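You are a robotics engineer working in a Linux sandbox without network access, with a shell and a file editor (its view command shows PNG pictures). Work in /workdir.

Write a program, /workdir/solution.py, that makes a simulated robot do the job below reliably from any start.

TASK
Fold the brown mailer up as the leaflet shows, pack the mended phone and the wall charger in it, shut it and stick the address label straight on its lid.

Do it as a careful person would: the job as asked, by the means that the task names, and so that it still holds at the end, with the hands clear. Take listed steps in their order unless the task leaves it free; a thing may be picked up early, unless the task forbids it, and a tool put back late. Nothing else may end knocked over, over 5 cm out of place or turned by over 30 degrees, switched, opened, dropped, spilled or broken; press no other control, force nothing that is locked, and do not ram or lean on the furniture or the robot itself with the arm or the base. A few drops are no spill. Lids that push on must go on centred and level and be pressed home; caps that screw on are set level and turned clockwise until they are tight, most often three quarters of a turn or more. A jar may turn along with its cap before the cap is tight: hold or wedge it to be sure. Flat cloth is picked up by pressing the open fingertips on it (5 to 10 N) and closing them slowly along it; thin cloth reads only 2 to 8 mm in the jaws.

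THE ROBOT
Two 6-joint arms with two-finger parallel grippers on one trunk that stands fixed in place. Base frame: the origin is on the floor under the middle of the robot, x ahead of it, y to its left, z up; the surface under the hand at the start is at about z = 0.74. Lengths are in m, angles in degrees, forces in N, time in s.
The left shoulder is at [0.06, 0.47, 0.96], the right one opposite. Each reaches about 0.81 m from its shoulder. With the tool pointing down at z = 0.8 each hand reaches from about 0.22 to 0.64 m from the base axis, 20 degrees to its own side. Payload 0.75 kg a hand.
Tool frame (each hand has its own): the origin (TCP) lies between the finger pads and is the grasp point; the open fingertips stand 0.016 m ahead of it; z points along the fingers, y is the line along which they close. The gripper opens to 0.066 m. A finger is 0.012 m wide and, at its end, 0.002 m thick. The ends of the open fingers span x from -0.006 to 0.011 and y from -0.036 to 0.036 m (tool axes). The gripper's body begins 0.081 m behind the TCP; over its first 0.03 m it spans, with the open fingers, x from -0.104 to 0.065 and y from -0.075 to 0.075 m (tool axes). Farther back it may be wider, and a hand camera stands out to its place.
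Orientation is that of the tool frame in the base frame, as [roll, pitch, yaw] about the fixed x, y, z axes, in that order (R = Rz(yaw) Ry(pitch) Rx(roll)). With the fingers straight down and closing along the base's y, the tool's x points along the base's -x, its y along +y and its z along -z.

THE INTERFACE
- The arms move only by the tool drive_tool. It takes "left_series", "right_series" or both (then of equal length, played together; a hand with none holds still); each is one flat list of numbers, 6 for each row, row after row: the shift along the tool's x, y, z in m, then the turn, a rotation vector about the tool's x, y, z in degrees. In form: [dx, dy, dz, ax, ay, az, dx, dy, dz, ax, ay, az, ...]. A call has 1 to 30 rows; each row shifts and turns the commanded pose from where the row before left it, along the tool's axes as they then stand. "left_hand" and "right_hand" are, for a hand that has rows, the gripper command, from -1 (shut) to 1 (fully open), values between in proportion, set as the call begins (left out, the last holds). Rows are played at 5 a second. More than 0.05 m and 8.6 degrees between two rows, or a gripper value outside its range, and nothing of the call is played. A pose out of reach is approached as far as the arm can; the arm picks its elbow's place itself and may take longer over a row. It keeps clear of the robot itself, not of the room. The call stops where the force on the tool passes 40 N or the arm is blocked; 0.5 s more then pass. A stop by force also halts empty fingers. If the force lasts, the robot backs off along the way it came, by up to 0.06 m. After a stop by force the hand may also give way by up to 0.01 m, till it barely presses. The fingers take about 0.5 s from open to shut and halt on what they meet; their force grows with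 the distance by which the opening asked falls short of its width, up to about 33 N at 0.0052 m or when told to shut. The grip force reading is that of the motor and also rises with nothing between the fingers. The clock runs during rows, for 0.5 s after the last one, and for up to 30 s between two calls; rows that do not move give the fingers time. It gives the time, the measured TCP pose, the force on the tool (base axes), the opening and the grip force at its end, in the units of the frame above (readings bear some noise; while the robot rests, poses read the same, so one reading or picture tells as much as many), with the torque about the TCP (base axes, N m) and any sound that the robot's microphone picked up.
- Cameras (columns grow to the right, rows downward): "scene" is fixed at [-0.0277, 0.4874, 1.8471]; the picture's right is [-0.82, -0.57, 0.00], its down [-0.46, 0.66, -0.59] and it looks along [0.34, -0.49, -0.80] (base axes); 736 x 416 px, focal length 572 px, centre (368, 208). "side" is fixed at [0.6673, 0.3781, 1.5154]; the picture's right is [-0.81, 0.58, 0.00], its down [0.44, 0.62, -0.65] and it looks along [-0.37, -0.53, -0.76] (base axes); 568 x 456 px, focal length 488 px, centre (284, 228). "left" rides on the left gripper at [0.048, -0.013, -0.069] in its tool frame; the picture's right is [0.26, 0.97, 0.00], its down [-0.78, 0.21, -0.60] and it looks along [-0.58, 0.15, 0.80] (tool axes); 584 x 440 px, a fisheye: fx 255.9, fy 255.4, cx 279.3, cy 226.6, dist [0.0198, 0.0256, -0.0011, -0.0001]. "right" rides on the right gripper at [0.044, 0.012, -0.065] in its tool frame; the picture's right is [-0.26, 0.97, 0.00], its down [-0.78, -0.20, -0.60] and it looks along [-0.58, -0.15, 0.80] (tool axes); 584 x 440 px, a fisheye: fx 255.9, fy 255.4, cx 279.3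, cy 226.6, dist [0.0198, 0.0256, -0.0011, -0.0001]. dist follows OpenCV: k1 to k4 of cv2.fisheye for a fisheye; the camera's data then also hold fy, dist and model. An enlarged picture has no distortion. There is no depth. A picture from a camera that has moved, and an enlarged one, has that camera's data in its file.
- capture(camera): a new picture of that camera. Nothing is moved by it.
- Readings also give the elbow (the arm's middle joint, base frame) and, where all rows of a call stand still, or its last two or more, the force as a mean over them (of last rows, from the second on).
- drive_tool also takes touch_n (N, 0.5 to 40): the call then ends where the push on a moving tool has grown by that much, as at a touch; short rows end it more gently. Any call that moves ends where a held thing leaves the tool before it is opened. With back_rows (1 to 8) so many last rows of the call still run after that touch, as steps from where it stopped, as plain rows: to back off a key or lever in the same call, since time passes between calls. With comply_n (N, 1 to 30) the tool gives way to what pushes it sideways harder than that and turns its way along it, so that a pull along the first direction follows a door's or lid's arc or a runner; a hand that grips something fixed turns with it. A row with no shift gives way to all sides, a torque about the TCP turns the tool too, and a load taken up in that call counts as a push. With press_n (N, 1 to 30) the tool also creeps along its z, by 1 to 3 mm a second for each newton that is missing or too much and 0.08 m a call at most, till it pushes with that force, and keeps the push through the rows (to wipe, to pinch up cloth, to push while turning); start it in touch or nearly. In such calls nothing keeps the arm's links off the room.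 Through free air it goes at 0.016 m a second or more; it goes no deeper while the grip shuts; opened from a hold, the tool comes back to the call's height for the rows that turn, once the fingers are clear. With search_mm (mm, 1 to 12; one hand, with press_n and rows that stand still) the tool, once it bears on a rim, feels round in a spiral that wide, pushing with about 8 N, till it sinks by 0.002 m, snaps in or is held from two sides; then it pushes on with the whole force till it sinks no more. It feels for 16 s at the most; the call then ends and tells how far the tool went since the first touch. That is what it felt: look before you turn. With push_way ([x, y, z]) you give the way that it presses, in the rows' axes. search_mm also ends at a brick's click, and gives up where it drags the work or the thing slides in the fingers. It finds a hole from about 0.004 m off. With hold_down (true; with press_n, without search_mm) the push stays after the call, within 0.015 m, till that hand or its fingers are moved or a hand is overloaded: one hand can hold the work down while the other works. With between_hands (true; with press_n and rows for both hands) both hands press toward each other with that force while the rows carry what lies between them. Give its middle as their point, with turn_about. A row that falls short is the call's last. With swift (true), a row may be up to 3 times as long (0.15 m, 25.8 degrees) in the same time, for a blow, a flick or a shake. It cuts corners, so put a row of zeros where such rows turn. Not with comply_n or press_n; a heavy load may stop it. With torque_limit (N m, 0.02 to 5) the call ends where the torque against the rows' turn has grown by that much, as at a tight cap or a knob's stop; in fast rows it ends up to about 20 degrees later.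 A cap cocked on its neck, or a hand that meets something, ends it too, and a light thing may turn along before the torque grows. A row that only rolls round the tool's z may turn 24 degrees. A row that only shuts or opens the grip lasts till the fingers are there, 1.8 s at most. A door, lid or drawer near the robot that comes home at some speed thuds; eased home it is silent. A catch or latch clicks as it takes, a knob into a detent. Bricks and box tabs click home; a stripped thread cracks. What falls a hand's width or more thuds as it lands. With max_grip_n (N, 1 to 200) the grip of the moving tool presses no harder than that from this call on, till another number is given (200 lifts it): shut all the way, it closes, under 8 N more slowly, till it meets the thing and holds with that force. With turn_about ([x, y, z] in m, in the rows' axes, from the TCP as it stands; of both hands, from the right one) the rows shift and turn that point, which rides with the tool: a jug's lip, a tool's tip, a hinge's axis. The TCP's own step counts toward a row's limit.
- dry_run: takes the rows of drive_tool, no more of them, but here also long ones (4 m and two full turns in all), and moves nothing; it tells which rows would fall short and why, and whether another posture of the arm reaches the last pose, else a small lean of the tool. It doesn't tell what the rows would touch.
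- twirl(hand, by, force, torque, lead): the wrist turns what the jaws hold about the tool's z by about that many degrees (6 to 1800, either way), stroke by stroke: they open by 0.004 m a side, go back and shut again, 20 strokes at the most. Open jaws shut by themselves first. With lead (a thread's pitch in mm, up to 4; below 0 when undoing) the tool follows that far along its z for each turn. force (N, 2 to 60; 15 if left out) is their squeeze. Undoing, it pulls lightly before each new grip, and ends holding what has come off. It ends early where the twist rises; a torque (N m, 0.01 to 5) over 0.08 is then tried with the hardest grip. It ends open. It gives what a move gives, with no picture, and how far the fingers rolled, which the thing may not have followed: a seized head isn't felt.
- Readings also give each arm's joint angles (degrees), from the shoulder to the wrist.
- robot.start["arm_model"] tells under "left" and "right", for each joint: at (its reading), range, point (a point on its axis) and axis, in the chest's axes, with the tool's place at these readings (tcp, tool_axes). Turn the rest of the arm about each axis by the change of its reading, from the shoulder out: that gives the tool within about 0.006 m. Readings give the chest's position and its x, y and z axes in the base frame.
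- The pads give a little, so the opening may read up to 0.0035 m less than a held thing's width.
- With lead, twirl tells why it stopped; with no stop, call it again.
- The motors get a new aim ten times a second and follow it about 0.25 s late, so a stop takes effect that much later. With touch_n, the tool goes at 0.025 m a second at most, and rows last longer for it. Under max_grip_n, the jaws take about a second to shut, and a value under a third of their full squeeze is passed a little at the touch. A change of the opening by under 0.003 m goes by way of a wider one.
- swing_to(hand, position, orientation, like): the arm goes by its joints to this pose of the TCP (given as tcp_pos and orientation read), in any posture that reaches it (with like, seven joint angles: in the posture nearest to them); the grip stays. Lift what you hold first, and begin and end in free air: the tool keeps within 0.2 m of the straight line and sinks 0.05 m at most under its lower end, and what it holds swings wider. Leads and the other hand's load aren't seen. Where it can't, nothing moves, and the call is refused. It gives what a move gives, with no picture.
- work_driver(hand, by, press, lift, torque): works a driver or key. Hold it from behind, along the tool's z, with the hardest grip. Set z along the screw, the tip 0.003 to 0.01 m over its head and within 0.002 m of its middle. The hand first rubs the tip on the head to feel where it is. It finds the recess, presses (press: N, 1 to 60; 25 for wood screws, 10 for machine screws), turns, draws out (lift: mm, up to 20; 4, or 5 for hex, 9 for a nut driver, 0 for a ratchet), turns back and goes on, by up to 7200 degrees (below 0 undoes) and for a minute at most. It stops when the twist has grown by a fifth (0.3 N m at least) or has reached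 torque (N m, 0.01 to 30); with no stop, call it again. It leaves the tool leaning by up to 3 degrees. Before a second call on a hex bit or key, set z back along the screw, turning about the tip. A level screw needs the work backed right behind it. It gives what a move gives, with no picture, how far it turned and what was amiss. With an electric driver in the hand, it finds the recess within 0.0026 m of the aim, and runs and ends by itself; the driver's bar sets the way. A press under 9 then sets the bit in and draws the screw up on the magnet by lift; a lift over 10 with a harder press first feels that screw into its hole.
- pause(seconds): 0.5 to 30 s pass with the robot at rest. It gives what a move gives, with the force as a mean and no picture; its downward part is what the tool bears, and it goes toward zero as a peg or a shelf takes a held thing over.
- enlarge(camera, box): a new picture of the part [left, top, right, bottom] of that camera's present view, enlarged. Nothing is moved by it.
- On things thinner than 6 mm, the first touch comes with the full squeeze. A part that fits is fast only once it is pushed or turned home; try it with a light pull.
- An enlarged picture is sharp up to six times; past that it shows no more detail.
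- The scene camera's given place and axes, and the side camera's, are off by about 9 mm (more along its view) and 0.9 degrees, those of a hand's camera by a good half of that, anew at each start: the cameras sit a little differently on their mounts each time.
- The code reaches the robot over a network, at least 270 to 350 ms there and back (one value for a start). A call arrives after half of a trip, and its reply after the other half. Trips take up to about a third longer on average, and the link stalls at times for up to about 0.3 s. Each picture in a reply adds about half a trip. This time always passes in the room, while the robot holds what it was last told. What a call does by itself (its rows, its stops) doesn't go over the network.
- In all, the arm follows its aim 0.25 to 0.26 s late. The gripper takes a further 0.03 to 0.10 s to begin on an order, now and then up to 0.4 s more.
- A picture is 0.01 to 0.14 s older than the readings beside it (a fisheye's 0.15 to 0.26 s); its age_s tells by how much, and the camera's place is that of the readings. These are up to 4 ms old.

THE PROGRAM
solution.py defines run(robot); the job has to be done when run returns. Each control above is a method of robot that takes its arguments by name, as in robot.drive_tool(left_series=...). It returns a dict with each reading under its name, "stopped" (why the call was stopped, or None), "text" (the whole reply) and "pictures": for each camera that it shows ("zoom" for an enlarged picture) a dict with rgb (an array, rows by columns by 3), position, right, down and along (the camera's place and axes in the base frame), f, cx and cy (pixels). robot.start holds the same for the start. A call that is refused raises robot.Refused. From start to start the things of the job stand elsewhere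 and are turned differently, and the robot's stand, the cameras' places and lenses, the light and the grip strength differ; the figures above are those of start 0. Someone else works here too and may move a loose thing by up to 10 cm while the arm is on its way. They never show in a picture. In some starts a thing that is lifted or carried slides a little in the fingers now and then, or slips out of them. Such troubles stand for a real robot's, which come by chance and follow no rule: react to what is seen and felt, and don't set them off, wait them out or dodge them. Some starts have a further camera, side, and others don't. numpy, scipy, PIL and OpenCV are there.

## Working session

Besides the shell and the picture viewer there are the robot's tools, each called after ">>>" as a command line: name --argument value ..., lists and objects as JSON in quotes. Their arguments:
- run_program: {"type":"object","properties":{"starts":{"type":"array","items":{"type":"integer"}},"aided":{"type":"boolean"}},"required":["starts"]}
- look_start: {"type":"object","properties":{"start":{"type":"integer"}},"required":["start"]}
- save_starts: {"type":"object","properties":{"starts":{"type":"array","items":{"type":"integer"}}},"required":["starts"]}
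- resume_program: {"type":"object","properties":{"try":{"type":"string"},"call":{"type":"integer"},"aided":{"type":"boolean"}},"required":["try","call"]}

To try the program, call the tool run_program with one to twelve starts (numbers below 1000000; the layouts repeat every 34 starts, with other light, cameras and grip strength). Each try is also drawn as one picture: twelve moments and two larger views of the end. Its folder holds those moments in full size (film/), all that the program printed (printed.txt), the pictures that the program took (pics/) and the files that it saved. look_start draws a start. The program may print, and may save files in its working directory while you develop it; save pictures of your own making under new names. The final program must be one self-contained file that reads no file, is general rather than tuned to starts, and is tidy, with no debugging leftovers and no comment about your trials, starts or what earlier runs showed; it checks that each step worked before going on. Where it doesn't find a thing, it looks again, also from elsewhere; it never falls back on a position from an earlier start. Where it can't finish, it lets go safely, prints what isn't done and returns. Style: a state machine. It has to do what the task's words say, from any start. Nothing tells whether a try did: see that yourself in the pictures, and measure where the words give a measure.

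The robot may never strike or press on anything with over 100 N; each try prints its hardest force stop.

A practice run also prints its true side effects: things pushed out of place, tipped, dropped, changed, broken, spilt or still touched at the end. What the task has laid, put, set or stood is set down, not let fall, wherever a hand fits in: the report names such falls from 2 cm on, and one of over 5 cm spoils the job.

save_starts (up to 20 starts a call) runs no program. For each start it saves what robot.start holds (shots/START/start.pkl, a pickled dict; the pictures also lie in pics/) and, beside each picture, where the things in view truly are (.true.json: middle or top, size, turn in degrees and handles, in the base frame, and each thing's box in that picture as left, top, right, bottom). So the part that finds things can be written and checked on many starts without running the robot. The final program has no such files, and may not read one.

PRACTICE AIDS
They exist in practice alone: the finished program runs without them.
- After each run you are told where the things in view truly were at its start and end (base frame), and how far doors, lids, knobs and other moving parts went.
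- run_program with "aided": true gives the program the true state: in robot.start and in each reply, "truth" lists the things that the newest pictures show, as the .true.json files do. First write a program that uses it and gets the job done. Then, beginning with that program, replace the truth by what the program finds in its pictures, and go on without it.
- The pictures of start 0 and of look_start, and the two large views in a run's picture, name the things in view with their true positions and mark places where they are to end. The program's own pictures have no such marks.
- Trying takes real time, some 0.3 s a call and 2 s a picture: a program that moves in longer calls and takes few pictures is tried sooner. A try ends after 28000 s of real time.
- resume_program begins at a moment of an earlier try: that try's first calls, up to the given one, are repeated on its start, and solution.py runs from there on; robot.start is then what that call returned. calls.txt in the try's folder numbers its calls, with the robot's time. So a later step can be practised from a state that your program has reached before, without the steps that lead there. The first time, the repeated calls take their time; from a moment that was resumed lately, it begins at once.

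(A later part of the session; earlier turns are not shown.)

```bash
cd /workdir; cat src/bench.py src/plan.py
```

```text
# ---------------------------------------------------------------- moving about the bench

class Bench(Hands):
    """Both hands, with what is known of the mailer and of the things round it."""

    def __init__(self, robot):
        super().__init__(robot)
        self.box, self.folds, self.room = None, dict.fromkeys(NAMES, 0.), None

    def spare(self, T, gap, X, load):
        """The least distance of a hand and its load from the points X, the table, the robot's stand and the things about."""
        P = hand_points(T, gap)
        near = X[np.abs(X - apply(T, [0, 0, -0.08])).max(1) < 0.2]
        distances = [P[:, 2] - TABLE, np.maximum(P[:, 0] - STAND_FRONT, P[:, 2] - STAND_TOP), hand_distance(T, gap, near)]
        if self.room:
            distances.append(self.room.clearance(P))
        if load:
            distances.append(block_distance(T @ load[0], load[1], near))
        return np.concatenate(distances).min()

    def parking(self, side, like=None, beside=None):
        """A pose beside the mailer, and beside the place it is to go to, from which the hand's camera sees it."""
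        y = -SIGN[side] * max(-SIGN[side] * T[1, 3] for T in (self.box, self.box if beside is None else beside))
        T = on_table(0.3, np.clip(y, -0.12, 0.06), -90) @ hand(side, [220, 0, 160], (25, 0))
        T[:3, 3] += np.clip(-SIGN[side] * (y - T[1, 3]) + 0.22, 0, 0.1) * np.array([0, -SIGN[side], 0.7])
        return T if like is None else pose(T[:3, 3], axes(T[:3, 2], like[:3, 1]))

    def routes(self, side, A, B):
        """Poses to go by from A to B: first plain ones, then ever more roundabout ones."""
        over = lambda T, h: raised(T, max(0, h - (T[2, 3] - TABLE) * 1000))
        yield []
        for h in (60, 110, 160):
            yield [over(A, h), over(B, h)]
        for h, back in grid([0, 110, 160], [0, 50]):
            yield [over(backed(A, back), h), self.parking(side, A), self.parking(side, B), over(backed(B, back), h)]
        chance = np.random.default_rng(0)
        for k in range(150):
            out, into = (raised(backed(T, chance.uniform(0, 90)), chance.uniform(0, 30 + k)) for T in (A, B))
            middle = between(out, into, chance.uniform())
            middle[:3, 3] += chance.uniform([-0.12, -0.12, 0], [0.08, 0.12, 0.14])
            yield [out, middle, into]

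    def travel(self, side, T, gap=None):
        """Take a hand to a pose by a way that is clear, and set its opening."""
        arm, other = self.arm[side], self.arm[OTHER[side]]
        gap = arm.grip if gap is None else gap
        A, goal = arm.goal, arm.posture(T)
        if goal is None:
            raise Trouble(f'the {side} hand cannot reach {np.round(T[:3, 3], 3)}')
        X = np.vstack([hand_points(other.T, other.gap), card_points(self.box, self.folds)])
        spare = lambda P: self.spare(P, max(gap, arm.gap), X, arm.load)
        ends = [(spare(E), E) for E in (A, T)]
        best, most = None, -0.012
        for k, route in enumerate(self.routes(side, A, T)):
            stops = [arm.aim] + [arm.posture(P) for P in route] + [goal]
            if any(q is None for q in stops):
                continue
            path, least = [], 1
            for a, b in zip(stops, stops[1:]):
                n = max(np.abs(b - a).max() / 0.13, apart(arm.true(a), arm.true(b))[0] / 0.03)
                path += list(np.linspace(a, b, int(np.ceil(n)) + 1)[1:])
            for P in map(arm.true, path):
                least = min(least, spare(P) - min(0.02, *(e + 0.15 * apart(P, E)[0] for e, E in ends)))
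                if least < most:
                    break
            else:
                best, most = path or [goal], least
            if most > -0.001 - 1e-4 * k:
                break
        if k > 9: print('route',k,round(most*1000))  #dev
        if best is None:
            raise Trouble(f'the {side} hand finds no clear way to {np.round(T[:3, 3], 3)}')
        self.lead({side: best}, {side: gap}, {side: np.zeros(3)}, free=True, wait=1)

    def park(self, *sides, beside=None):
        for side in sides:
            T = self.parking(side, beside=beside)
            if np.divide(apart(self.arm[side].goal, T), (0.03, 5)).max() > 1:
                self.travel(side, T)

    def work(self, side, poses, push=None, gap=None, **options):
        """Lead a hand through poses in the mailer's frame; push is a force in that frame, mirrored for the left hand."""
        force = None if push is None else {side: self.box[:3, :3] @ np.multiply(push, [SIGN[side], 1, 1])}
        self.go({side: [self.box @ T for T in poses]}, force=force, grip=None if gap is None else {side: gap}, **options)

    def bear_down(self, force, *sides):
        self.go({}, force={s: -force * UP for s in sides}, wait=1)

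    def relax(self, *sides):
        """Stop pushing, so that the hands stay where they are."""
        for s in sides:
            self.arm[s].trim = np.zeros(6)
        self.lead({s: [self.arm[s].q] for s in sides}, force={s: np.zeros(3) for s in sides})

    def lift_off(self, *sides):
        self.relax(*sides)
        self.go({s: [raised(self.arm[s].goal, h) for h in (5, 25)] for s in sides}, step=0.012)

    def back_off(self, side, height=0.09):
        """Draw a hand back along its fingers till their tips are at this height."""
        arm = self.arm[side]
        T = arm.goal
        far = np.clip((TABLE + height - T[2, 3]) / -T[2, 2] * 1000, 20, 110)
        ends = [raised(backed(T, f * far), (f - 1) * far * T[2, 2]) for f in (1, 0.6, 0.3, 0)]
        self.go({side: next((end for end in ends if arm.solve(end) is not None and arm.ease(end[None])[0] > 0), raised(T, 25))}, sliding=True)

# ---------------------------------------------------------------- making room to work

PLACES = grid(np.arange(0.25, 0.425, 0.0125), np.arange(-0.26, 0.17, 0.02), np.arange(-135, -44, 5))
RESTS = grid(np.arange(0.22, 0.62, 0.02), np.arange(-0.5, 0.05, 0.02), np.arange(-180, 180, 30))
FLOOR = np.column_stack([PANELS['floor'].outline, np.zeros(4)])
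AMPLE = 0.016
HALF_TURNS = (np.eye(4), np.diag([-1., -1, 1, 1]))
GOODS = ('phone', 'charger')
DRAG_SPOTS = ((115, 20), (115, -25), (105, 80), (100, 165), (58, 85), (58, 160), (58, 20))


def outline_points(folds):
    frames = np.array(list(panel_poses(folds).values()))
    return (np.einsum('nij,nj->ni', frames[RIM_PANEL, :3, :3], RIM) + frames[RIM_PANEL, :3, 3])[RIM_CREASE == 0][::3]


def footprint(name):
    return lattice(*np.outer(SIZES[name][:2], [-0.5, 0.5]), (0.008, 0.008), step=0.012)


class Planner(Sight):
    """Chooses places at which the hands can do a step, and moves the mailer and the goods there.

    A need is a hand, its pose in the frame of a thing and its opening."""

    def __init__(self, robot):
        super().__init__(robot)
        self.holder, self.held, self.borrowed = None, None, None

    def card_margin(self, frames, but=(), off=()):
        """The room round the mailer at each of many frames; it is also to keep off open hands at the poses off."""
        edges = self.room.clearance(carried(frames, outline_points(self.folds)), but).min(1)
        margin = np.minimum(edges, self.room.support(carried(frames, FLOOR)).min(1))
        for T in off:
            k = np.flatnonzero(margin > -0.01)
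            X = carried(frames[k], card_points(np.eye(4), self.folds)[::5])
            margin[k] = np.minimum(margin[k], hand_distance(T, OPEN, X.reshape(-1, 3)).reshape(X.shape[:2]).min(1).clip(0.018) - 0.013)
        return margin

    def hand_margin(self, frames, needs, margin=AMPLE, but=()):
        """The room that the needs leave, at most the given margin, for each of many frames."""
        frames = np.array(frames)
        margin = np.minimum(margin, np.full(len(frames), AMPLE))
        for side, T, _ in needs:
            k = np.flatnonzero(margin > -0.01)
            if len(k):
                margin[k] = np.minimum(margin[k], (self.arm[side].ease(frames[k] @ T) - 4) * 0.002)
            if T[2, 3] < 0.004:
                margin[k] = np.minimum(margin[k], self.room.support(carried(frames[k], apply(T, FINGERTIPS))).min(1))
        for side, T, gap in needs:
            k = np.flatnonzero(margin > -0.01)
            X = carried(frames[k], hand_points(T, gap))
            stand = np.maximum(X[..., 0] - STAND_FRONT - 0.004, X[..., 2] - STAND_TOP).min(1)
            margin[k] = np.min([margin[k], 2 * stand, self.room.clearance(X, but).min(1) - 0.003], axis=0)
        return margin

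    def best_place(self, ways, but=(), off=()):
        """Of several ways, each a list of needs, the one with most room; the place for it and its margin."""
        here = where(self.box)
        places = np.vstack([here, PLACES])
        frames = frames_at(places)
        card = np.minimum(self.card_margin(frames, but, off), AMPLE)
        tight = max(0, 0.004 - self.card_margin(frames[:1], but)[0])
        held = [self.grasp(self.holder)] if self.holder else []
        for f in (1, 0.8, 0.6, 0.4, 0.2):
            k = 1 + np.flatnonzero(card[1:] > -0.01)
            passing = frames_at(here + f * (places[k] - here))
            card[k] = np.minimum(card[k], 3 * (self.card_margin(passing, but) + tight))
            if f in (1, 0.6):
                card[k] = self.hand_margin(passing, held, card[k], but)
        cost = 0.03 * np.linalg.norm((places - here) * [1, 1, 0.002], axis=1) + 1e-4 * np.abs(places[:, 2] + 90)
        cost[0] -= 0.007
        margins = np.array([self.hand_margin(frames, needs, card, but) for needs in ways.values()])
        scores = np.minimum(margins, 10 * margins) - cost - 0.001 * np.arange(len(ways))[:, None]
        way, k = np.unravel_index(scores.argmax(), scores.shape)
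        return list(ways)[way], frames[k] if k else None, margins[way, k]

    def make_room(self, ways, off=()):
        """Move the mailer to where one of the ways can be done. Gives that way."""
        for _ in range(6):
            way, place, margin = self.best_place(ways, (), off)
            if margin < 0.0049 and set(GOODS) & set(self.room.things):
                other_way, other_place, wider = self.best_place(ways, GOODS)
                if wider > margin + 0.005:
                    end = self.box if other_place is None else other_place
                    self.clear_away(np.vstack([card_points(between(self.box, end, f), self.folds) for f in np.linspace(0, 1, 5)]
                                              + [hand_points(end @ T, gap) for _, T, gap in ways[other_way]]))
            print('room',way,None if place is None else where(place)*[1e3,1e3,1],round(margin*1000))  #dev
            if margin < -0.004:
                raise Trouble('there is no room to work')
            if place is None:
                return way
            if not self.holder and min(self.folds['front'], self.folds['back']) > 55 and self.folds['lid'] < 60:
                holds = [(s, holding(s, self.folds['front'], u), 0.036) for u in (45, 0, -45) for s in SIDES
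                         if not 15 < self.folds[f'{s} outer'] < 80]
                self.take_hold(*self.roomiest(holds, [self.box, place], [1, 0.2])[0][:2])
                continue
            self.move(place)
            if self.hand_margin([self.box], ways[way], self.card_margin(self.box[None], (), off))[0] > min(0.005, margin - 0.003):
                return way
        raise Trouble('the mailer does not go where it is put')

    # ---- moving the mailer

    def grasp(self, side):
        return side, inv(self.box) @ self.arm[side].T, self.arm[side].gap

    def look(self, *creases, near=None):
        super().look(*creases, near=near)
        self.held = self.grasp(self.holder)[1] if self.holder else None

    def follow(self):
        """The mailer has gone along with the hand that holds it."""
        self.box = on_table(*where(self.arm[self.holder].T @ inv(self.held)))

    def sweep(self, side, at, way, angles, force, most):
        """Push a flap round: at gives the hand's pose for an angle and way the push. A hand that lags pushes harder."""
        for start, a in zip(angles, angles[1:]):
            for poses in ([at(x) for x in np.linspace(start, a, 4)[1:]], [at(a)], [at(a)]):
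                self.work(side, poses, force * np.array(way(a)), step=0.012)
                self.follow()
                lag = (self.box @ at(a) - self.arm[side].T)[:3, 3] @ unit(self.arm[side].force)
                force = np.clip(force + 70 * (lag - 0.001), 0.5, most)
                if lag < 0.005:
                    break
            self.st(f'{a:.0f} F{force:.1f}', side)  #dev

    def roomiest(self, needs, frames, weights=1):
        """Of several needs, the one with most room at all the frames, and its margin; earlier ones are liked better."""
        margins = np.array([(AMPLE + (self.hand_margin(frames, [need]) - AMPLE) * weights).min() for need in needs])
        k = np.argmax(np.minimum(margins, 10 * margins) - 0.001 * np.arange(len(needs)))
        return needs[k], margins[k]

    def reach(self, side, T, gap):
        """Travel to a pose in the mailer's frame, and make sure that the mailer is still there."""
        before = self.box
        self.travel(side, self.box @ T, gap)
        if not self.holder:
            self.look(near=side)
            if np.divide(apart(before, self.box), (0.012, 4)).max() > 1:
                raise Trouble('the mailer has been moved')

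    def press(self, force, *needs):
        """Set fingertips on the card and bear down."""
        for side, T, gap in needs:
            self.reach(side, raised(T, 18 + 1000 * max(0, 0.0515 - T[1, 3]) * sind(self.folds['floor'])), gap)
        self.go({side: [self.box @ raised(T, h) for h in (6, 2, -1.5)] for side, T, _ in needs}, step=0.005)
        self.folds['floor'] = 0
        self.bear_down(force, *(side for side, _, _ in needs))

    def carry(self, sides, place, weight, friction):
        """Move the hands that are on the mailer so that it comes to a place."""
        grasps = {s: inv(self.box) @ self.arm[s].goal for s in sides}
        pull = {s: (place @ T - self.box @ T)[:3, 3] for s, T in grasps.items()}
        self.go({}, force={s: friction * d / (np.linalg.norm(d) + 0.01) - weight * UP for s, d in pull.items()})
        self.go({s: [between(self.box, place, f) @ T for f in (0.25, 0.5, 0.75, 1)] for s, T in grasps.items()}, step=0.013, turn=4)
        self.box = place
        self.settle(*sides, within=0.004, tries=2)

    def move(self, place):
        """Take the mailer to a place, or as far toward it as there is room: by its front wall, or by pressing on it."""
        if self.holder:
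            self.park(OTHER[self.holder], beside=place)
            self.relax(self.holder)
            self.carry([self.holder], place, 1, 0)
            return self.look()
        if self.folds['lid'] > 60:
            choices = [[(s, hand(s, [0, 0, 61], (10, 0), 180, low=True), 0.06) for s in BOTH]]
        else:
            spots = DRAG_SPOTS[:None if self.folds['back'] < 8 else 2]
            choices = [[(s, on_card(s, u, v, (20, lean)), 0) for u, v in spots for lean in (-10, 15)] for s in SIDES]
        for part in (1, 0.6, 0.3):
            frames = [between(self.box, place, part * f) for f in (0, 0.5, 1)]
            needs, margins = zip(*(self.roomiest(choice, frames) for choice in choices))
            if min(margins) > 0:
                break
        sides = [side for side, _, _ in needs]
        self.park(*SIDES)
        self.press(6, *needs)
        for _ in range(3):
            self.carry(sides, frames[-1], 6, 3 / len(sides))
            self.look()
            if np.divide(apart(self.box, frames[-1]), (0.004, 2)).max() < 1:
                break
        self.lift_off(*sides)
        self.park(*sides)
        self.look()

    def take_hold(self, side, T):
        self.park(OTHER[side])
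        self.reach(side, backed(T, 50), 0.036)
        self.work(side, [T], step=0.015)
        self.settle(side, within=0.002)
        if self.close(side, 0, wait=4) < 0.0008:
            raise Trouble('the front wall is not between the fingers')
        self.holder, self.folds['front'] = side, 90
        self.look()

    def hold(self, side, u=45, lean=25):
        """Have the front wall between the fingers of this hand."""
        if self.holder == side and apart(self.grasp(side)[1], holding(side, 90, u, lean))[0] < 0.015:
            return
        self.make_room({side: [(side, holding(side, 80, u, lean), 0.036)]})
        self.let_go()
        self.take_hold(side, holding(side, self.folds['front'], u, lean))

    def let_go(self):
        side, self.holder = self.holder, None
        if side:
            self.relax(side)
            self.close(side, 0.036)
            self.back_off(side)
            self.park(side)
            self.look('front')

    # ---- moving the goods

    def grip_margin(self, name, frames, lean, mailer=True):
        """The room for the hand to grip a thing at each of many frames; the mailer may be left out."""
        margin = self.hand_margin(frames, [('right', gripping(lean, z), OPEN) for z in (5, 50)], but=[name])
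        card, k = card_points(self.box, self.folds), np.flatnonzero(margin > -0.01)
        if mailer and len(k):
            X = carried(np.array(frames)[k], np.vstack([hand_points(gripping(lean, z), OPEN)[::2] for z in (5, 50)]))
            near = cKDTree(card[card[:, 2] > TABLE + 0.006]).query(X, distance_upper_bound=0.04)[0]
            margin[k] = np.minimum(margin[k], near.min(1) - 0.014)
        return margin

    def grips(self, name, mailer=True):
        """The ways to pick a thing up: for each lean of the hand that has room, the frame in which to grip it."""
        frames = [self.room.things[name] @ turn for turn in HALF_TURNS]
        margins = {lean: self.grip_margin(name, frames, lean, mailer) for lean in (8, -8, 20, -20)}
        return {lean: frames[margin.argmax()] for lean, margin in margins.items() if margin.max() > 0.002}

    def rest_margin(self, name, frames):
        """The room round a thing at each of many frames."""
        rim = carried(frames, footprint(name))
        card = cKDTree(card_points(self.box, self.folds)[:, :2]).query(rim[..., :2])[0] - 0.008
        return np.min([self.room.support(rim) - 0.006, self.room.clearance(rim, [name]), card], axis=0).min(1)

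    def fetch(self, name):
        """Slide a thing that cannot be gripped where it lies to a spot nearby where it can."""
        here = where(self.room.things[name])
        shifts = grid(np.arange(-0.12, 0.121, 0.012), np.arange(-0.12, 0.121, 0.012), [0])
        margin = np.max([self.grip_margin(name, frames_at(here + shifts) @ turn, 8) for turn in HALF_TURNS], axis=0)
        margin = np.min([margin] + [self.rest_margin(name, frames_at(here + f * shifts)) + 0.02 * (1 - f) for f in (0.3, 0.6, 1)], axis=0)
        shift = shifts[np.argmax(margin - 0.05 * np.linalg.norm(shifts, axis=1))]
        print('fetch',name,here*[1e3,1e3,1],shift*1e3,round(margin.max()*1000))  #dev
        ends = [on_table(*here[:2] + d, -90) for d in (0, shift[:2])]
        top = SIZES[name][2] * 1000
        tips = [('right', hand('right', [0, 0, top], lean, low=True), 0) for lean in ((10, 0), (0, 25), (35, -30))]
        T = max(tips, key=lambda need: self.hand_margin(ends, [need], but=[name]).min())[1]
        self.travel('right', raised(ends[0] @ T, 20), 0)
        self.settle('right', within=0.003)
        self.go({'right': [raised(ends[0] @ T, h) for h in (5, -1)]}, step=0.005)
        self.go({}, force={'right': 20 * shift - 4 * UP}, wait=1)
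        self.go({'right': raised(ends[1] @ T, -1)}, step=0.01)
        self.lift_off('right')
        self.room.things[name] = on_table(*here + shift)
        self.park('right')
        raise Again

    def pick(self, name, lean):
        arm = self.arm['right']
        frame = self.grips(name)[lean]
        self.travel('right', frame @ gripping(lean, 45), OPEN)
        self.settle('right', within=0.003)
        found = self.find(name, near='right')
        found = min((found @ turn for turn in HALF_TURNS), key=lambda F: apart(F, frame)[1])
        if np.divide(apart(found, frame), (0.015, 12)).max() > 1:
            raise Trouble(f'the {name} has been moved')
        self.go({'right': found @ gripping(lean, 25)})
        self.settle('right', within=0.0015)
        self.go({'right': found @ gripping(lean, 5)}, step=0.008)
        if abs(self.close('right', 0, wait=5) - SIZES[name][1]) > 0.007:
            raise Trouble(f'the {name} is not between the fingers')
        self.borrowed, arm.load = ('right', arm.goal), (inv(arm.goal) @ self.room.things.pop(name), SIZES[name])

    def put(self, name, T, height):
        """Set the held thing down from above, so that the hand ends at a pose."""
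        self.go({'right': raised(self.arm['right'].goal, height)}, step=0.015)
        self.travel('right', raised(T, height))
        self.settle('right', within=0.002)
        self.go({'right': raised(T, 22)}, step=0.015)
        self.go({'right': T}, step=0.006, wait=1)
        if abs(self.arm['right'].gap - SIZES[name][1]) > 0.007:
            raise Slipped(f'the {name} has slipped out')
        self.close('right', min(OPEN, self.arm['right'].gap + 0.007), wait=3)
        self.borrowed = None
        self.go({'right': raised(T, 20)}, step=0.008)
        self.go({'right': raised(T, height + 10)})

    def clear_away(self, used):
        """If one of the goods lies near these points, set it aside."""
        used = used[used[:, 2] < TABLE + 0.04]
        away = {name: block_distance(T, SIZES[name], used).min() for name, T in self.room.things.items() if name in GOODS}
        name = min(away, key=away.get)
        if away[name] > 0.012:
            return
        self.let_go()
        self.find(name)
        lean = next(iter(self.grips(name)), None)
        if lean is None:
            self.fetch(name)
        frames = frames_at(RESTS)
        margin = np.minimum(self.grip_margin(name, frames, lean), self.rest_margin(name, frames) - 0.008)
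        free = cKDTree(used[:, :2]).query(carried(frames, footprint(name))[..., :2])[0].min(1)
        k = np.argmax(np.minimum(free, 0.1) + 20 * np.minimum(margin, 0.006))
        print('aside',name,RESTS[k],free[k],margin[k])  #dev
        if margin[k] > 0 and free[k] > max(away[name], 0) + 0.006:
            self.pick(name, lean)
            self.put(name, frames[k] @ gripping(lean, 5.5), 30)
            self.room.things[name] = frames[k]
            self.park('right')
            raise Again
```

```bash
cd /workdir; cat src/eyes.py src/sight.py src/dev5.py src/truth5.py src/run5.py
```

```text
# ---------------------------------------------------------------- pictures

def camera_pose(data):
    return pose(data['position'], squared_up(np.column_stack([data['right'], data['down'], data['along']])))


class Picture:
    """A picture, the pose of its camera, and where in it card, bare table and the robot are."""

    def __init__(self, data, T, balls):
        self.T, self.balls = T, balls
        self.f, self.centre = np.array([data['f'], data.get('fy', data['f'])]), np.array([data['cx'], data['cy']]) - 0.5
        self.dist = np.array(data['dist']) if data.get('model') == 'fisheye' else None
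        self.rgb = cv2.GaussianBlur(data['rgb'].astype(np.float32), (0, 0), 0.8)
        red, blue = self.rgb[..., 0], self.rgb[..., 2]
        self.warmth = (red - blue) / (red + blue + 20)
        bluish = (self.warmth < -0.2) & (blue > 55)
        self.table = np.float32(bluish & (blue > 0.55 * np.median(blue[bluish] if bluish.any() else 0)))
        self.kind = np.float32((self.warmth > 0.13) & (red > 40)) - bluish
        self.mask_robot()

    def mask_robot(self):
        self.clear = np.ones(self.rgb.shape[:2], np.float32)
        C = apply(inv(self.T), self.balls[:, :3])
        far = np.linalg.norm(C, axis=1)
        shown = (C[:, 2] > 0.3 * far) & (far > 2.5 * self.balls[:, 3])
        size = self.balls[:, 3] * self.f[0] / (far if self.dist is not None else np.maximum(C[:, 2], 0.01))
        for px, r in zip(self.pixels(self.balls[shown, :3]), size[shown]):
            cv2.circle(self.clear, (int(px[0]), int(px[1])), int(r) + 1, 0, -1)
        if self.dist is not None:
            rows, columns = np.indices(self.clear.shape)
            self.clear[np.hypot(columns - self.centre[0], rows - self.centre[1]) > 1.06 * self.f[0]] = 0

    def pixels(self, X):
        C = (X - self.T[:3, 3]) @ self.T[:3, :3]
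        if self.dist is None:
            return C[..., :2] / np.maximum(C[..., 2:], 1e-3) * self.f + self.centre
        r = np.linalg.norm(C[..., :2], axis=-1, keepdims=True) + 1e-9
        angle = np.minimum(np.arctan2(r, C[..., 2:]), 1.6)
        return C[..., :2] / r * angle * np.polyval([*self.dist[::-1], 1], angle ** 2) * self.f + self.centre

    def read(self, image, px):
        """An image's values at these pixels; zero outside it."""
        flat = np.float32(px).reshape(-1, 2)
        padded = np.vstack([flat, np.zeros((1000 - len(flat) % 1000, 2), np.float32)]).reshape(-1, 1000, 2)
        values = cv2.remap(image, padded, None, cv2.INTER_LINEAR)
        return values.reshape(-1, *image.shape[2:])[:len(flat)].reshape(px.shape[:-1] + image.shape[2:])

    def at(self, image, X):
        px = self.pixels(X)
        return (self.read(image, px).T * self.read(self.clear, px).T).T


def from_above(pictures, images, height):
    """The images of all pictures as a map of the plane at this height, and how many show each place."""
    X = grid(MAP_X, MAP_Y, [TABLE + height])
    total = sum(p.at(image, X) for p, image in zip(pictures, images))
    count = sum(p.at(p.clear, X) for p in pictures)
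    return (np.float32(v).reshape(len(MAP_X), len(MAP_Y)) for v in (total / np.maximum(count, 1), count))


def best_match(layers, yaws):
    """Where on the maps their templates (points with weights) fit best: the score and the pose."""
    best = (-np.inf, None)
    for yaw in yaws:
        score = 0
        for chart, points, weights in layers:
            cells = np.round(points[:, :2] @ rot([0, 0, np.radians(yaw)])[:2, :2].T / CELL).astype(int)
            half = np.abs(cells).max()
            kernel = np.zeros((2 * half + 1,) * 2, np.float32)
            np.add.at(kernel, tuple((cells + half).T), weights)
            score = score + cv2.filter2D(chart, -1, kernel, borderType=cv2.BORDER_CONSTANT)
        i, j = np.unravel_index(score.argmax(), score.shape)
        if score[i, j] > best[0]:
            best = (score[i, j], on_table(MAP_X[i], MAP_Y[j], yaw))
    return best


def find_blank(pictures):
    """Roughly where the flat blank lies: card within its outline, table round it."""
    chart, _ = from_above(pictures, [p.kind for p in pictures], CARD)
    card = card_points(np.eye(4), {})
    ring = (RIM + 0.016 * RIM_OUT)[RIM_CREASE == 0]
    ring = ring[~np.any([inside(p.outline, ring) for p in PANELS.values()], axis=0)]
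    layers = [(chart, card, 0.5 / len(card)), (chart, ring, -0.5 / len(ring))]
    yaw = where(best_match(layers, range(-180, 180, 6))[1])[2]
    return best_match(layers, yaw + np.arange(-4, 5))


def relief(pictures, box, things):
    """The table's outline, and the heights of what stands on it: space through which table or blank shows is empty."""
    panels = [apply(box, np.insert(along_outline(p.outline, 0.002)[0], 2, CARD, 1)) for p in PANELS.values()]
    masks = []
    for p in pictures:
        blank = np.zeros(p.clear.shape, np.uint8)
        for outline in panels:
            cv2.fillPoly(blank, [np.int32(p.pixels(outline).clip(-999, 2000))], 1)
        masks.append(np.maximum(p.table, cv2.dilate(blank, np.ones((5, 5))) * (p.warmth > -0.3) * (p.rgb[..., 0] > 45)))
    cells, shape = grid(MAP_X, MAP_Y, [TABLE]), (len(MAP_X), len(MAP_Y))
    parts = ndimage.label(ndimage.binary_opening((sum(p.at(p.table, cells) for p in pictures) > 1.5).reshape(shape), iterations=3))[0]
    main = np.bincount(parts[parts > 0]) > 0.15 * np.bincount(parts[parts > 0]).max()
    table = cv2.fillPoly(np.zeros(shape, np.uint8), [cv2.convexHull(np.int32(np.argwhere(main[parts])[:, ::-1]))], 1) > 0
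    loose = np.min([block_distance(T, SIZES[name], cells) for name, T in things.items()] + [np.ones(len(cells))], axis=0)
    heights, taken = np.zeros(len(cells)), np.flatnonzero(ndimage.binary_erosion(table, iterations=3).ravel() & (loose > 0.018))
    for z in np.r_[0.004, np.arange(0.01, 0.1, 0.01), np.arange(0.1, 0.33, 0.025)]:
        taken = taken[sum(p.at(mask, cells[taken] + z * UP) for p, mask in zip(pictures, masks)) < 1.5]
        heights[taken] = z + 0.004
    return table, ndimage.grey_opening(heights.reshape(shape), 2)


def match_edges(picture, box, folds, reach):
    """For the mailer's edges in view: the points, their normals in the picture, where the picture has them, and their panels."""
    X, out, along, panels = edges_in_view(folds, apply(inv(box), picture.T[:3, 3]))
    px, outward, ahead = (picture.pixels(apply(box, X + 1e-4 * d)) for d in (0, out, along))
    normal = (ahead - px)[:, ::-1] * [1, -1]
    normal *= (np.sign(np.sum(normal * (outward - px), 1)) / (np.linalg.norm(normal, axis=1) + 1e-12))[:, None]
    steps = np.arange(-reach - 5, reach + 6)
    line = px[:, None] + steps[:, None] * normal[:, None]
    red, warmth, clear = (picture.read(image, line) for image in (picture.rgb[..., 0], picture.warmth, picture.clear))
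    drop = (red[:, 4:-6] - red[:, 6:-4]) / (red[:, 3:-7] + 25)
    card = np.clip(np.minimum(warmth[:, 2:-8], warmth[:, :-10]) / 0.08 - 1, 0, 1) * (red[:, 2:-8] > 45)
    score = np.minimum(drop * card, 0.2) * (drop * card > 0.05) * (np.minimum(clear[:, :-10], clear[:, 10:]) > 0.99)
    score *= (drop >= np.roll(drop, 1, 1)) & (drop >= np.roll(drop, -1, 1))
    score[:, [0, -1]] = 0
    found = np.flatnonzero(score.any(1))
    k = (score[found] * np.exp(-0.5 * (steps[5:-5] / reach) ** 2)).argmax(1)
    a, b, c = (drop[found, k + i] for i in (-1, 0, 1))
    shift = k - reach + 0.5 * (a - c) / np.minimum(a - 2 * b + c, -1e-6)
    return apply(box, X[found]), normal[found], px[found] + shift[:, None] * normal[found], panels[found]


def edge_errors(picture, X, normal, target):
    """How many pixels each point is from its edge, and how that changes as the point moves."""
    px = picture.pixels(X)
    slope = np.column_stack([np.sum((picture.pixels(X + 1e-5 * e) - px) * normal, 1) / 1e-5 for e in np.eye(3)])
    return np.sum((px - target) * normal, 1), slope


def turn_to_blank(picture, box):
    """Turn a picture's camera, coarsely, to where the blank's outline has card inside and table outside."""
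    X, out, _, _ = edges_in_view({}, apply(inv(box), picture.T[:3, 3]))
    width = 0.03 * np.linalg.norm(apply(box, X) - picture.T[:3, 3], axis=1)[:, None]
    sides = apply(box, np.array([X - width * out, X + width * out])[:, ::4])
    kind, start = cv2.GaussianBlur(picture.kind * picture.clear, (0, 0), 3), picture.T

    def score(turn):
        picture.T = start @ pose(R=rot(turn))
        inner, outer = picture.read(kind, picture.pixels(sides))
        return np.minimum(inner, -outer).clip(0).sum()
    span = np.arange(-9, 9.1, 1.5)
    score(max(np.radians(grid(span, span, [-5, 0, 5])), key=score))


def fit_to_blank(picture, box, reaches):
    """Move a picture's camera till the blank's edges fit. Gives the fit's weight matrix and how many points fit."""
    start, prior = picture.T, np.diag(np.repeat([0.02, 0.1], 3) ** -2.)
    for reach in reaches:
        X, normal, target, _ = match_edges(picture, box, {}, reach)
        for k in range(5):
            error, slope = edge_errors(picture, X, normal, target)
            slope = slope @ picture.T[:3, :3]
            J = -np.hstack([slope, np.cross(apply(inv(picture.T), X), slope)])
            weight = (1 + (error / max(0.5, reach / (3 + 1.5 * k))) ** 2) ** -2 / max(1, reach / 4) ** 2
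            H = J.T @ (J * weight[:, None]) + prior
            picture.T = picture.T @ nudge(-np.linalg.solve(H, J.T @ (weight * error) + prior @ deviation(start, picture.T)))
    return H, np.sum(np.abs(error) < 1)

# ---------------------------------------------------------------- seeing

# Hand poses from which a hand's camera looks at the blank: tip (mm), lean, spin.
VIEWS = (((260, 60, 190), (0, -15), -90), ((150, 10, 150), (45, 0), -90), ((110, 130, 160), (30, -30), -90),
         ((0, 70, 150), (40, -15), -140), ((70, 90, 150), (20, 5), 180), ((130, 60, 210), (5, -20), 185),
         ((120, 30, 150), (10, 10), -90), ((40, 30, 160), (20, -25), -20), ((110, 50, 150), (10, -5), 35),
         ((60, 40, 220), (25, -10), -60))
# How far off joints, arm base, hand camera and fixed camera may be.
ARM_DOUBT = np.r_[np.radians([1.5, 1, 1, 3, 2, 4]), [0.003] * 3, np.radians([0.4] * 3), [0.005] * 3, np.radians([0.5] * 3)]
CAMERA_DOUBT = np.r_[0.008, 0.008, 0.015, np.radians([0.9] * 3)]


class Sight(Bench):
    """Finds the true places of cameras, hands and things."""

    def __init__(self, robot):
        super().__init__(robot)
        self.cameras = robot.start['pictures']
        self.fixed = [name for name in self.cameras if name not in SIDES]
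        self.nominal = {name: camera_pose(data) for name, data in self.cameras.items()}
        for side, arm in self.arm.items():
            self.nominal[side] = inv(arm.measured @ TIP) @ self.nominal[side]
        self.mount, self.trusted = dict(self.nominal), []

    def eye(self, name, q=None):
        return self.arm[name].true(q) @ self.mount[name] if name in SIDES else self.mount[name]

    def picture(self, name, data):
        q = self.arm[name].q if name in SIDES else None
        picture = Picture(data, self.eye(name, q), np.vstack([STAND_BALLS] + [arm.balls() for arm in self.arm.values()]))
        picture.name, picture.q = name, q
        return picture

    def capture(self, name):
        return self.picture(name, self.robot.capture(camera=name)['pictures'][name])

    def close_up(self, name, X):
        """A fixed camera's enlarged picture of these points."""
        whole = self.picture(name, self.cameras[name])
        px, size = whole.pixels(X), np.array(whole.clear.shape[::-1])
        half = size / 2 * np.clip(((np.ptp(px, axis=0) + 30) / size).max(), 0.25, 0.9)
        middle = np.clip((px.min(0) + px.max(0)) / 2, half, size - half)
        box = np.r_[middle - half, middle + half].astype(int).tolist()
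        return self.picture(name, self.robot.enlarge(camera=name, box=box)['pictures']['zoom'])

    def share_in_view(self, name, X):
        picture = self.picture(name, self.cameras[name])
        return picture.at(picture.clear, X).mean()

    def tour(self):
        """Pictures of the blank and its surroundings from all cameras, with the hands high above the table."""
        frame = on_table(np.clip(self.box[0, 3], 0.29, 0.33), np.clip(self.box[1, 3], -0.12, 0.08), -90)
        card, pictures, best = card_points(self.box, {}), [], dict.fromkeys(self.fixed, -1)
        self.park(*SIDES)
        for side in SIDES:
            for T in [frame @ hand(side, *view) for view in VIEWS] + [self.parking(side)]:
                if self.arm[side].ease(T[None])[0] > 3:
                    self.travel(side, T, OPEN)
                    pictures.append(self.capture(side))
                for name in self.fixed:
                    share = self.share_in_view(name, card)
                    if share > best[name] + 0.2:
                        best[name] = share
                        pictures += [self.capture(name), self.close_up(name, card)]
        return pictures

    def adjust(self, x):
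        """Take these corrections for the blank, the arms and the cameras."""
        self.box = on_table(*x[:3])
        for (side, arm), d in zip(self.arm.items(), x[3:39].reshape(2, 18) * ARM_DOUBT):
            shoulder = pose(arm.chain.points[1])
            arm.offset, arm.base = d[:6], shoulder @ nudge(d[6:12]) @ inv(shoulder)
            self.mount[side] = self.nominal[side] @ nudge(d[12:])
        for name, d in zip(self.fixed, x[39:].reshape(-1, 6) * CAMERA_DOUBT):
            self.mount[name] = self.nominal[name] @ nudge(d)

    def calibrate(self, pictures):
        """Find the corrections under which all pictures show the blank in one place. Gives how many of a hand's do, at least."""
        x = np.r_[where(self.box), np.zeros(36 + 6 * len(self.fixed))]
        self.adjust(x)
        for p in pictures:
            turn_to_blank(p, self.box)
        for reaches in ((14, 10, 7, 5, 3, 3), (7, 5, 3, 3), (4, 3, 3)):
            fits = []
            for p in pictures:
                H, count = fit_to_blank(p, self.box, reaches)
                doubt = 4 * np.linalg.inv(H) + np.diag(np.repeat([0.0003, 0.001], 3) ** 2)
                if count > 40:
                    fits.append((p, inv(self.box) @ p.T, np.linalg.inv(np.linalg.cholesky(doubt))))

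            def misfits(x):
                self.adjust(x)
                return np.array([W @ deviation(self.box @ T, self.eye(p.name, p.q)) for p, T, W in fits]).reshape(-1, 6)

            def residuals(x):
                r = misfits(x)
                return np.r_[(r / (1 + np.sum(r * r, 1, keepdims=True) / 25) ** 0.4).ravel(), x[3:]]
            x = least_squares(residuals, x, x_scale=np.r_[0.003, 0.003, 0.5, np.ones(len(x) - 3)], max_nfev=25).x
            agree = np.linalg.norm(misfits(x), axis=1) < 8
            for p in pictures:
                p.T = self.eye(p.name, p.q)
        sound = Counter(fit[0].name for ok, fit in zip(agree, fits) if ok)
        self.trusted = [name for name in self.fixed if sound[name]]
        return min(sound[side] for side in SIDES)

    def pictures_of(self, X, hands=SIDES):
        """Pictures from these hands' cameras, and from the fixed ones that have the points in view."""
        return [self.capture(side) for side in hands] + [self.close_up(c, X) for c in self.trusted if self.share_in_view(c, X) > 0.25]

import pickle,zlib,time,traceback,sys
np.set_printoptions(precision=1,suppress=True,linewidth=170)
_out=[]; _print=print
def print(*a): _out.append(' '.join(str(x) for x in a))
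SHORT={'back wall':'back','front wall':'front','tuck flap':'tuck','lid':'lid'}
for _n in SIDES: SHORT.update({_n+' '+a:_n+' '+b for a,b in (('outer wall','outer'),('wall top','top'),('inner wall','inner'),('front ear','front ear'),('back ear','back ear'),('lid wing','wing'))})
LONG={'phone':'mended phone','charger':'wall charger','label':'address label'}
def abbr(k): return k.replace('left ','L').replace('right ','R').replace('front ear','fear').replace('back ear','bear')
class Spy:
    def __init__(s,robot):
        s.r=robot; s.start=robot.start; s.Refused=robot.Refused; s.truth={}; s.when={}; s.n=0; s.t=0; s.note(robot.start); s.snaps={}; s.looks=[]; s.log=[]
        if 'arm_model' not in s.start: s.start={**s.start,**pickle.loads(zlib.decompress(RESUME[2]))}
    def note(s,r):
        for t in r.get('truth') or []: n=t['name'].replace('brown mailer ',''); s.truth[n]=t; s.when[n]=s.n
        if 't' in r: s.t=r['t']
        for k in r:
            if 'sound' in k or 'heard' in k: print(f'  #{s.n} SOUND',r[k])
        if r.get('stopped'): print(f'  #{s.n} STOP',r['stopped'][:90])
    def __getattr__(s,n):
        def f(**k):
            r=getattr(s.r,n)(**k); s.n+=1; s.note(r); s.log.append((s.n,n,k,{a:b for a,b in r.items() if a not in('pictures','text','truth')})); return r
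        return f
    def ang(s,since=-1): return {SHORT[k]:v['now'] for k,v in s.truth.items() if k in SHORT and s.when[k]>=since}
    def box(s):
        m=s.truth['brown mailer']; A=[];Bp=[]; last=max(s.when[n] for n in s.truth if n in SHORT or n=='brown mailer')
        for n,t in s.truth.items():
            if s.when[n]<last: continue
            sg=-1 if 'left' in n else 1; n=n.replace('left ','').replace('right ','')
            c={'outer wall':(88.3,0),'back wall':(0,51.5),'front wall':(0,-51.5)}.get(n)
            if c: A.append((sg*c[0]/1000,(51.5-(51.5-c[1])*cosd(m['tilt']))/1000)); Bp.append(t['pivot'][:2])
            if n=='brown mailer': A.append((0,.0515*(1-cosd(m['tilt'])))); Bp.append(t['centre'][:2])
        if len(A)<3: return on_table(*m['centre'][:2],m['yaw'])
        A=np.array(A)@[1,1j];Bp=np.array(Bp)@[1,1j]; a=np.angle(np.sum((Bp-Bp.mean())*np.conj(A-A.mean()))); t=Bp.mean()-A.mean()*np.exp(1j*a)
        return on_table(t.real,t.imag,np.degrees(a))
    def thing(s,n): t=s.truth[LONG[n]]; return on_table(*t['centre'][:2],t['yaw'])
_Job=Job
class Job(_Job):
    def __init__(s,robot):
        _Job.__init__(s,robot); s.D=np.eye(4); s.shown={}; s.now='survey'
        if RESUME:
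            d=pickle.loads(zlib.decompress(RESUME[1])); robot.n=RESUME[0]; robot.truth=d.pop('truth'); robot.when=dict.fromkeys(robot.truth,0); robot.note(robot.start)
            for h,a in d.pop('arms').items(): s.arm[h].__dict__.update(a)
            things=d.pop('things'); s.__dict__.update(d); s.room=Room(*s.relief,things)
        s.aided=bool(robot.truth)
    def snap(s):
        if s.room: s.robot.snaps[s.robot.n]=zlib.compress(pickle.dumps({**{k:v for k,v in s.__dict__.items() if k not in ('arm','robot','room','cameras')},'truth':s.robot.truth,'things':s.room.things,
            'arms':{h:{k:v for k,v in a.__dict__.items() if k!='chain'} for h,a in s.arm.items()}}))
    def picture(s,name,data):
        p=_Job.picture(s,name,data); p.n=s.robot.n;  p.meta={k:v for k,v in data.items() if k!='rgb'}; return p
    def keep(s,kind,P,**k):
        r=s.robot; t={'box':s.D@r.box(),'folds':r.ang(),'fresh':list(r.ang(P[0].n)),'things':{n:r.truth.get(l) for n,l in LONG.items()},'D':s.D,'tilt':r.truth['brown mailer']['tilt']} if s.aided else None
        r.looks.append(dict(kind=kind,state=s.now,pics=[(p.n,p.name,p.q,p.T,np.float32(p.balls),p.meta) for p in P],box=s.box,folds=dict(s.folds),truth=t,holder=s.holder,
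            things=dict(s.room.things) if s.room else {},hands={h:(a.T,a.gap) for h,a in s.arm.items()},**k))
    def calibrate(s,P):
        n=_Job.calibrate(s,P)
        if s.aided: s.D=s.box@inv(s.robot.box())
        print('cal',n,s.trusted,(where(s.box)-where(inv(s.D)@s.box))*[1e3,1e3,1]); s.keep('cal',P); return n
    def st(s,tag='',*hs):
        o=''; r=s.robot; s.snap()
        for h in hs or SIDES:
            a=s.arm[h]; g=(inv(s.box)@a.goal)[:3,3]*1000; p=(inv(s.box)@a.T)[:3,3]*1000
            o+=f" {h[0]} {p[0]:.0f},{p[1]:.0f},{p[2]:.0f} e({p[0]-g[0]:.0f},{p[1]-g[1]:.0f},{p[2]-g[2]:.0f}) g{a.gap*1000:.1f}/{a.squeeze:.0f}"
        print(f" #{r.n} {abbr(tag)}{o}",s.news())
    def news(s):
        if not s.aided: return ''
        r=s.robot; D=where(inv(s.box)@s.D@r.box())*[1e3,1e3,1]; tilt=r.truth['brown mailer']['tilt']; new={k:v for k,v in r.ang().items() if abs(v-s.shown.get(k,0))>2}; s.shown.update(new)
        return (f"box({D[0]:.0f},{D[1]:.0f},{D[2]:.0f}{',t%d'%tilt if tilt else ''}) " if abs(D).max()>1.5 or tilt else '')+' '.join(f"{abbr(k)}={v:.0f}" for k,v in new.items())
    def find_all(s,P):
        th={n:s.D@s.robot.thing(n) for n in LONG}; th['feeder']=th['label']@pose([0,.045,0]); return th
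    def find(s,name,near=None):
        P=s.pictures_of(apply(s.room.things[name],footprint(name))+SIZES[name]*UP); s.keep('find',P,name=name,near=near)
        T=s.room.things[name]=s.D@s.robot.thing(name)
        if name=='label': s.room.things['feeder']=T@pose([0,.045,0])
        return T
    def label_in_hand(s,grip):
        P=s.pictures_of(apply(s.box@LABEL_SPOT,footprint('label'))); s.keep('inhand',P,grip=grip); t=s.robot.truth['address label']
        print('inhand',apply(inv(s.arm['left'].T@label_in_fingers(grip))@s.D,t['centre'])*1000,t['yaw']-where(inv(s.D)@s.box)[2]); return np.eye(4)
    def check_label(s):
        P=s.pictures_of(apply(s.box@LABEL_SPOT,footprint('label'))); s.keep('stuck',P); t=s.robot.truth['address label']
        print('label',apply(inv(s.robot.box()),t['centre'])*1000,t['yaw']-where(s.robot.box())[2],t['size'])
    def check_packed(s,name,T):
        P=s.pictures_of(apply(T,footprint(name))); s.keep('packed',P,name=name,T=T); t=s.robot.truth[LONG[name]]
        print('packed',apply(inv(s.robot.box()),t['centre'])*1000,round(t['yaw']-where(s.robot.box())[2]),t['tilt'])
def _look(s,*creases,near=None):
    P=s.pictures_of(card_points(s.box,s.folds)); s.keep('look',P,creases=creases,near=near); n=s.news()
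    if n: print(f'  #{s.robot.n} look',n)
    s.box=s.D@s.robot.box(); s.folds.update(s.robot.ang(P[0].n)); t=s.robot.truth['brown mailer']['tilt']; s.folds['floor']=t*(t>4)
    if t>45 and not s.holder: raise SystemExit
Sight.look=_look
def _wrap(name):
    f=getattr(Job,name)
    def g(s):
        if name!='recover': s.now=name; s.snap(); print(f'== #{s.robot.n} t{s.robot.t:.0f} {name}')
        if name==STOP: raise SystemExit
        try: return f(s)
        except (Trouble,s.robot.Refused) as e: print('  !!',[(x.name,x.lineno) for x in traceback.extract_tb(e.__traceback__)][1:4],s.news()); raise
    setattr(Job,name,g)
for _n in 'survey clear_table crease_front crease_back stand_front stand_back fold_ears fold_sides fold_wings fold_tuck pack shut stick_label press_label recover'.split(): _wrap(_n)
if RESUME: Job.survey=lambda s:START or s.now
_Room=Room.__init__
def _room(s,table,heights,things): _Room(s,table,heights,things); JOBS[-1].relief=table,np.float16(heights)
Room.__init__=_room; JOBS=[]; _ji=Job.__init__
def _jinit(s,robot): JOBS.append(s); _ji(s,robot)
Job.__init__=_jinit; _run=run
def run(robot):
    robot=Spy(robot)
    try: _run(robot); print(f'== #{robot.n} t{robot.t:.0f} end',{abbr(k):round(v) for k,v in robot.ang().items()})
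    except SystemExit: pass
    except Exception: print([(f.name,f.lineno) for f in traceback.extract_tb(sys.exc_info()[2])][1:],repr(sys.exc_info()[1])[:200])
    finally:
        keep={k:v for k,v in robot.start.items() if k in('arm_model','chest position')}; keep['pictures']={c:{**v,'rgb':v['rgb']*0} for c,v in JOBS[-1].cameras.items()}
        pickle.dump((robot.log,robot.looks),open('log.pkl','wb')); pickle.dump((robot.snaps,zlib.compress(pickle.dumps(keep))),open('snaps.pkl','wb')); open('out.txt','w').write('\n'.join(_out)+'\n')
```

```bash
cd /workdir; grep -n "def \|^class " src_ctx6/fold.py | head -40; grep -n -A32 "def stand_back" src_ctx6/*.py | head -70; cat tools/sub.py tools/env.py; ls runs | tail -30; df -h . | tail -1
```

```text
4:class Job(Bench):
6:    def drag(self, target, spots=((115, 20), (115, 20))):
18:    def place(self):
25:    def raise_front(self):
62:    def crease_back(self):
86:    def sweep(self, side, stops, force, step=0.015):
91:    def way(self, side, u, v, z=0):
94:    def stand_front(self):
117:    def stand_back(self):
128:        def at(a):
144:    def hold(self, side, u=45, lean=25):
155:    def shift(self, side, x, y, yaw):
162:    def let_go(self, side):
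167:    def ears(self, s, which=(('bear', 1), ('fear', -1))):
183:    def right_back(self, s):
193:    def fold_ears(self):
204:    def fold_sides(self):
209:    def left_side(self):
222:    def side_up(self, s):
245:    def roll(self, s):
267:    def wing(self, s):
285:    def wings(self):
296:    def lean_lid(self):
324:    def pack(self):
359:    def shut(self):
373:        def behind(lid, r, lean, gap=66, off=0):
378:        def astride(lid, tuck, a, b):
419:    def label(self):
428:    def take_label(self):
454:    def put_label(self):
src_ctx6/fold.py:117:    def stand_back(self):
src_ctx6/fold.py-118-        """Push the lid over from behind, so far that the back wall stays upright."""
src_ctx6/fold.py-119-        s, o = self.main, OTHER[self.main]
src_ctx6/fold.py-120-        self.look()
src_ctx6/fold.py-121-        self.park(o)
src_ctx6/fold.py-122-        self.hold(s)
src_ctx6/fold.py-123-        self.shift(s, .315, -.04, -96)
src_ctx6/fold.py-124-        self.let_go(s)
src_ctx6/fold.py-125-        self.look()
src_ctx6/fold.py-126-        self.press(15, gap=0.06, **{o: self.at(o, [160, 0, 2.6], (25, 0), 180, low=True)})
src_ctx6/fold.py-127-
src_ctx6/fold.py-128-        def at(a):
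src_ctx6/fold.py-129-            r, lean = np.interp(a, [85, 140, 146], [180, 65, 50]), np.interp(a, [70, 125], [58, 20])
src_ctx6/fold.py-130-            return self.at(s, [np.interp(a, [85, 140], [45, 10]), 51.5 + r * cosd(a) + 6 * sind(a), r * sind(a) - 3 * cosd(a)], (lean, np.interp(a, [70, 110], [0, 10])), -90)
src_ctx6/fold.py-131-        a0 = self.folds['back'] - 9
src_ctx6/fold.py-132-        self.travel(s, backed(at(a0), 45), 0)
src_ctx6/fold.py-133-        self.go(**{s: at(a0)}, step=0.015)
src_ctx6/fold.py-134-        for a, f in ((90, .5), (120, 1), (146, 3), (162, 15)):
src_ctx6/fold.py-135-            self.go(**{s: [at(x) for x in np.linspace(a0, a, 7)]}, step=0.025, force={s: f * self.way(s, 0, -sind(a), cosd(a))}, wait=1)
src_ctx6/fold.py-136-            a0 = a
src_ctx6/fold.py-137-        self.look()  #dev
src_ctx6/fold.py-138-        self.st('back', s)  #dev
src_ctx6/fold.py-139-        self.go(**{s: at(146)}, force={s: np.zeros(3)})
src_ctx6/fold.py-140-        self.go(**{s: [at(x) for x in np.linspace(140, 80, 10)] + [backed(at(80), 80)]})
src_ctx6/fold.py-141-        self.lift_off(o)
src_ctx6/fold.py-142-        return 'fold_ears'
src_ctx6/fold.py-143-
src_ctx6/fold.py-144-    def hold(self, side, u=45, lean=25):
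src_ctx6/fold.py-145-        """Take the front wall between the fingers of this hand and bear down on it."""
src_ctx6/fold.py-146-        a = self.folds['front']
src_ctx6/fold.py-147-        at = lambda z: self.at(side, [u, -51.5 - 45 * cosd(a), z], (lean, 0), 180)
src_ctx6/fold.py-148-        self.travel(side, backed(at(32), 50), 0.036)
src_ctx6/fold.py-149-        self.go(**{side: at(32)}, step=0.015)
def sub(f,a,b,n=1):
    f='/workdir/src/'+f+'.py'; s=open(f).read(); assert s.count(a)>=1,(f,a[:60]); open(f,'w').write(s.replace(a,b) if n==0 else s.replace(a,b,n))
def cut(f,a,b,new):
    f='/workdir/src/'+f+'.py'; s=open(f).read(); i=s.index(a); j=s.index(b,i); open(f,'w').write(s[:i]+new+s[j:])
import sys,pickle,glob,json,time; RESUME=None
import os
for f in ('base','motion','shape','card','room','eyes','poses','bench','sight','plan','job'):
    if os.path.exists(f'/workdir/src/{f}.py'): exec(compile(open(f'/workdir/src/{f}.py').read(),f,'exec'))
np.set_printoptions(precision=3,suppress=True,linewidth=170)
def things(k):
    out={}
    for f in glob.glob(f'/workdir/shots/{k%34}/pics/*.true.json'):
        for t in json.load(open(f))['things']: out[t['name']]=t
    return out
def start(k): return pickle.load(open(f'/workdir/shots/{k}/start.pkl','rb'))
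def sheet(ims,cols,w,path='/workdir/view/a.png'):
    ims=[np.ascontiguousarray(np.clip(i,0,255).astype(np.uint8)) for i in ims]; ims=[cv2.cvtColor(i,cv2.COLOR_GRAY2RGB) if i.ndim==2 else i for i in ims]
    ims=[cv2.resize(i,(w,int(w*i.shape[0]/i.shape[1])),interpolation=cv2.INTER_AREA) for i in ims]; h=max(i.shape[0] for i in ims)
    ims=[np.pad(i,((0,h-i.shape[0]),(0,0),(0,0))) for i in ims]; ims+=[ims[0]*0]*(-len(ims)%cols)
    cv2.imwrite(path,np.vstack([np.hstack(ims[i:i+cols]) for i in range(0,len(ims),cols)])[...,::-1])
def tag(im,t): im=np.ascontiguousarray(np.clip(im,0,255).astype(np.uint8)); cv2.putText(im,str(t),(3,18),0,.6,(255,255,0),2); return im
def load_tour(d,noside=False):
    class R: start=pickle.load(open(d+'/start.pkl','rb'))
    if noside: R.start['pictures'].pop('side',None)
    g=Job(R); g.box=find_blank([g.picture(n,x) for n,x in g.cameras.items()])[1]; P=[]
    for n,q,balls,data in pickle.load(open(d+'/tour.pkl','rb')):
        if noside and n=='side': continue
        p=Picture(data,g.eye(n,q),balls); p.name,p.q,p.raw=n,q,data['rgb']; P.append(p)
    return g,P
def overlay(p,box,folds,reach=3,scale=1):
    im=cv2.resize(p.raw,None,fx=scale,fy=scale,interpolation=cv2.INTER_CUBIC).astype(np.float32); im[...,1]+=40*(1-cv2.resize(p.clear,None,fx=scale,fy=scale)); im=np.clip(im,0,255).astype(np.uint8)
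    X,*_=edges_in_view(folds,apply(inv(box),p.T[:3,3]))
    for q in p.pixels(apply(box,X)): cv2.circle(im,tuple(((q.clip(-9,3000)+.5)*scale).astype(int)),1,(255,0,0),-1)
    return im
TOURS={int(d.split('start')[1]):d for d in glob.glob('/workdir/runs/071_*')}

def cal(k):
    g,P=load_tour(TOURS[k]); box,mount,arms=pickle.load(open(TOURS[k]+'/cal.pkl','rb'))
    g.box,g.mount=box,mount
    for s,(o,b) in arms.items(): g.arm[s].offset,g.arm[s].base=o,b
    for p in P: p.T=g.eye(p.name,p.q)
    return g,P
075_start5
075_start9
076_start0
076_start12
076_start25
076_start9
077_start1
077_start12
077_start20
077_start3
078_start12
078_start20
078_start3
079_start1
079_start12
079_start20
079_start3
080_start1
080_start12
080_start20
080_start3
081_start0
081_start1
081_start12
081_start20
082_start0
082_start12
082_start20
082_start3
082_start9
/dev/vda        252G  7.1G   75G   9% /
```

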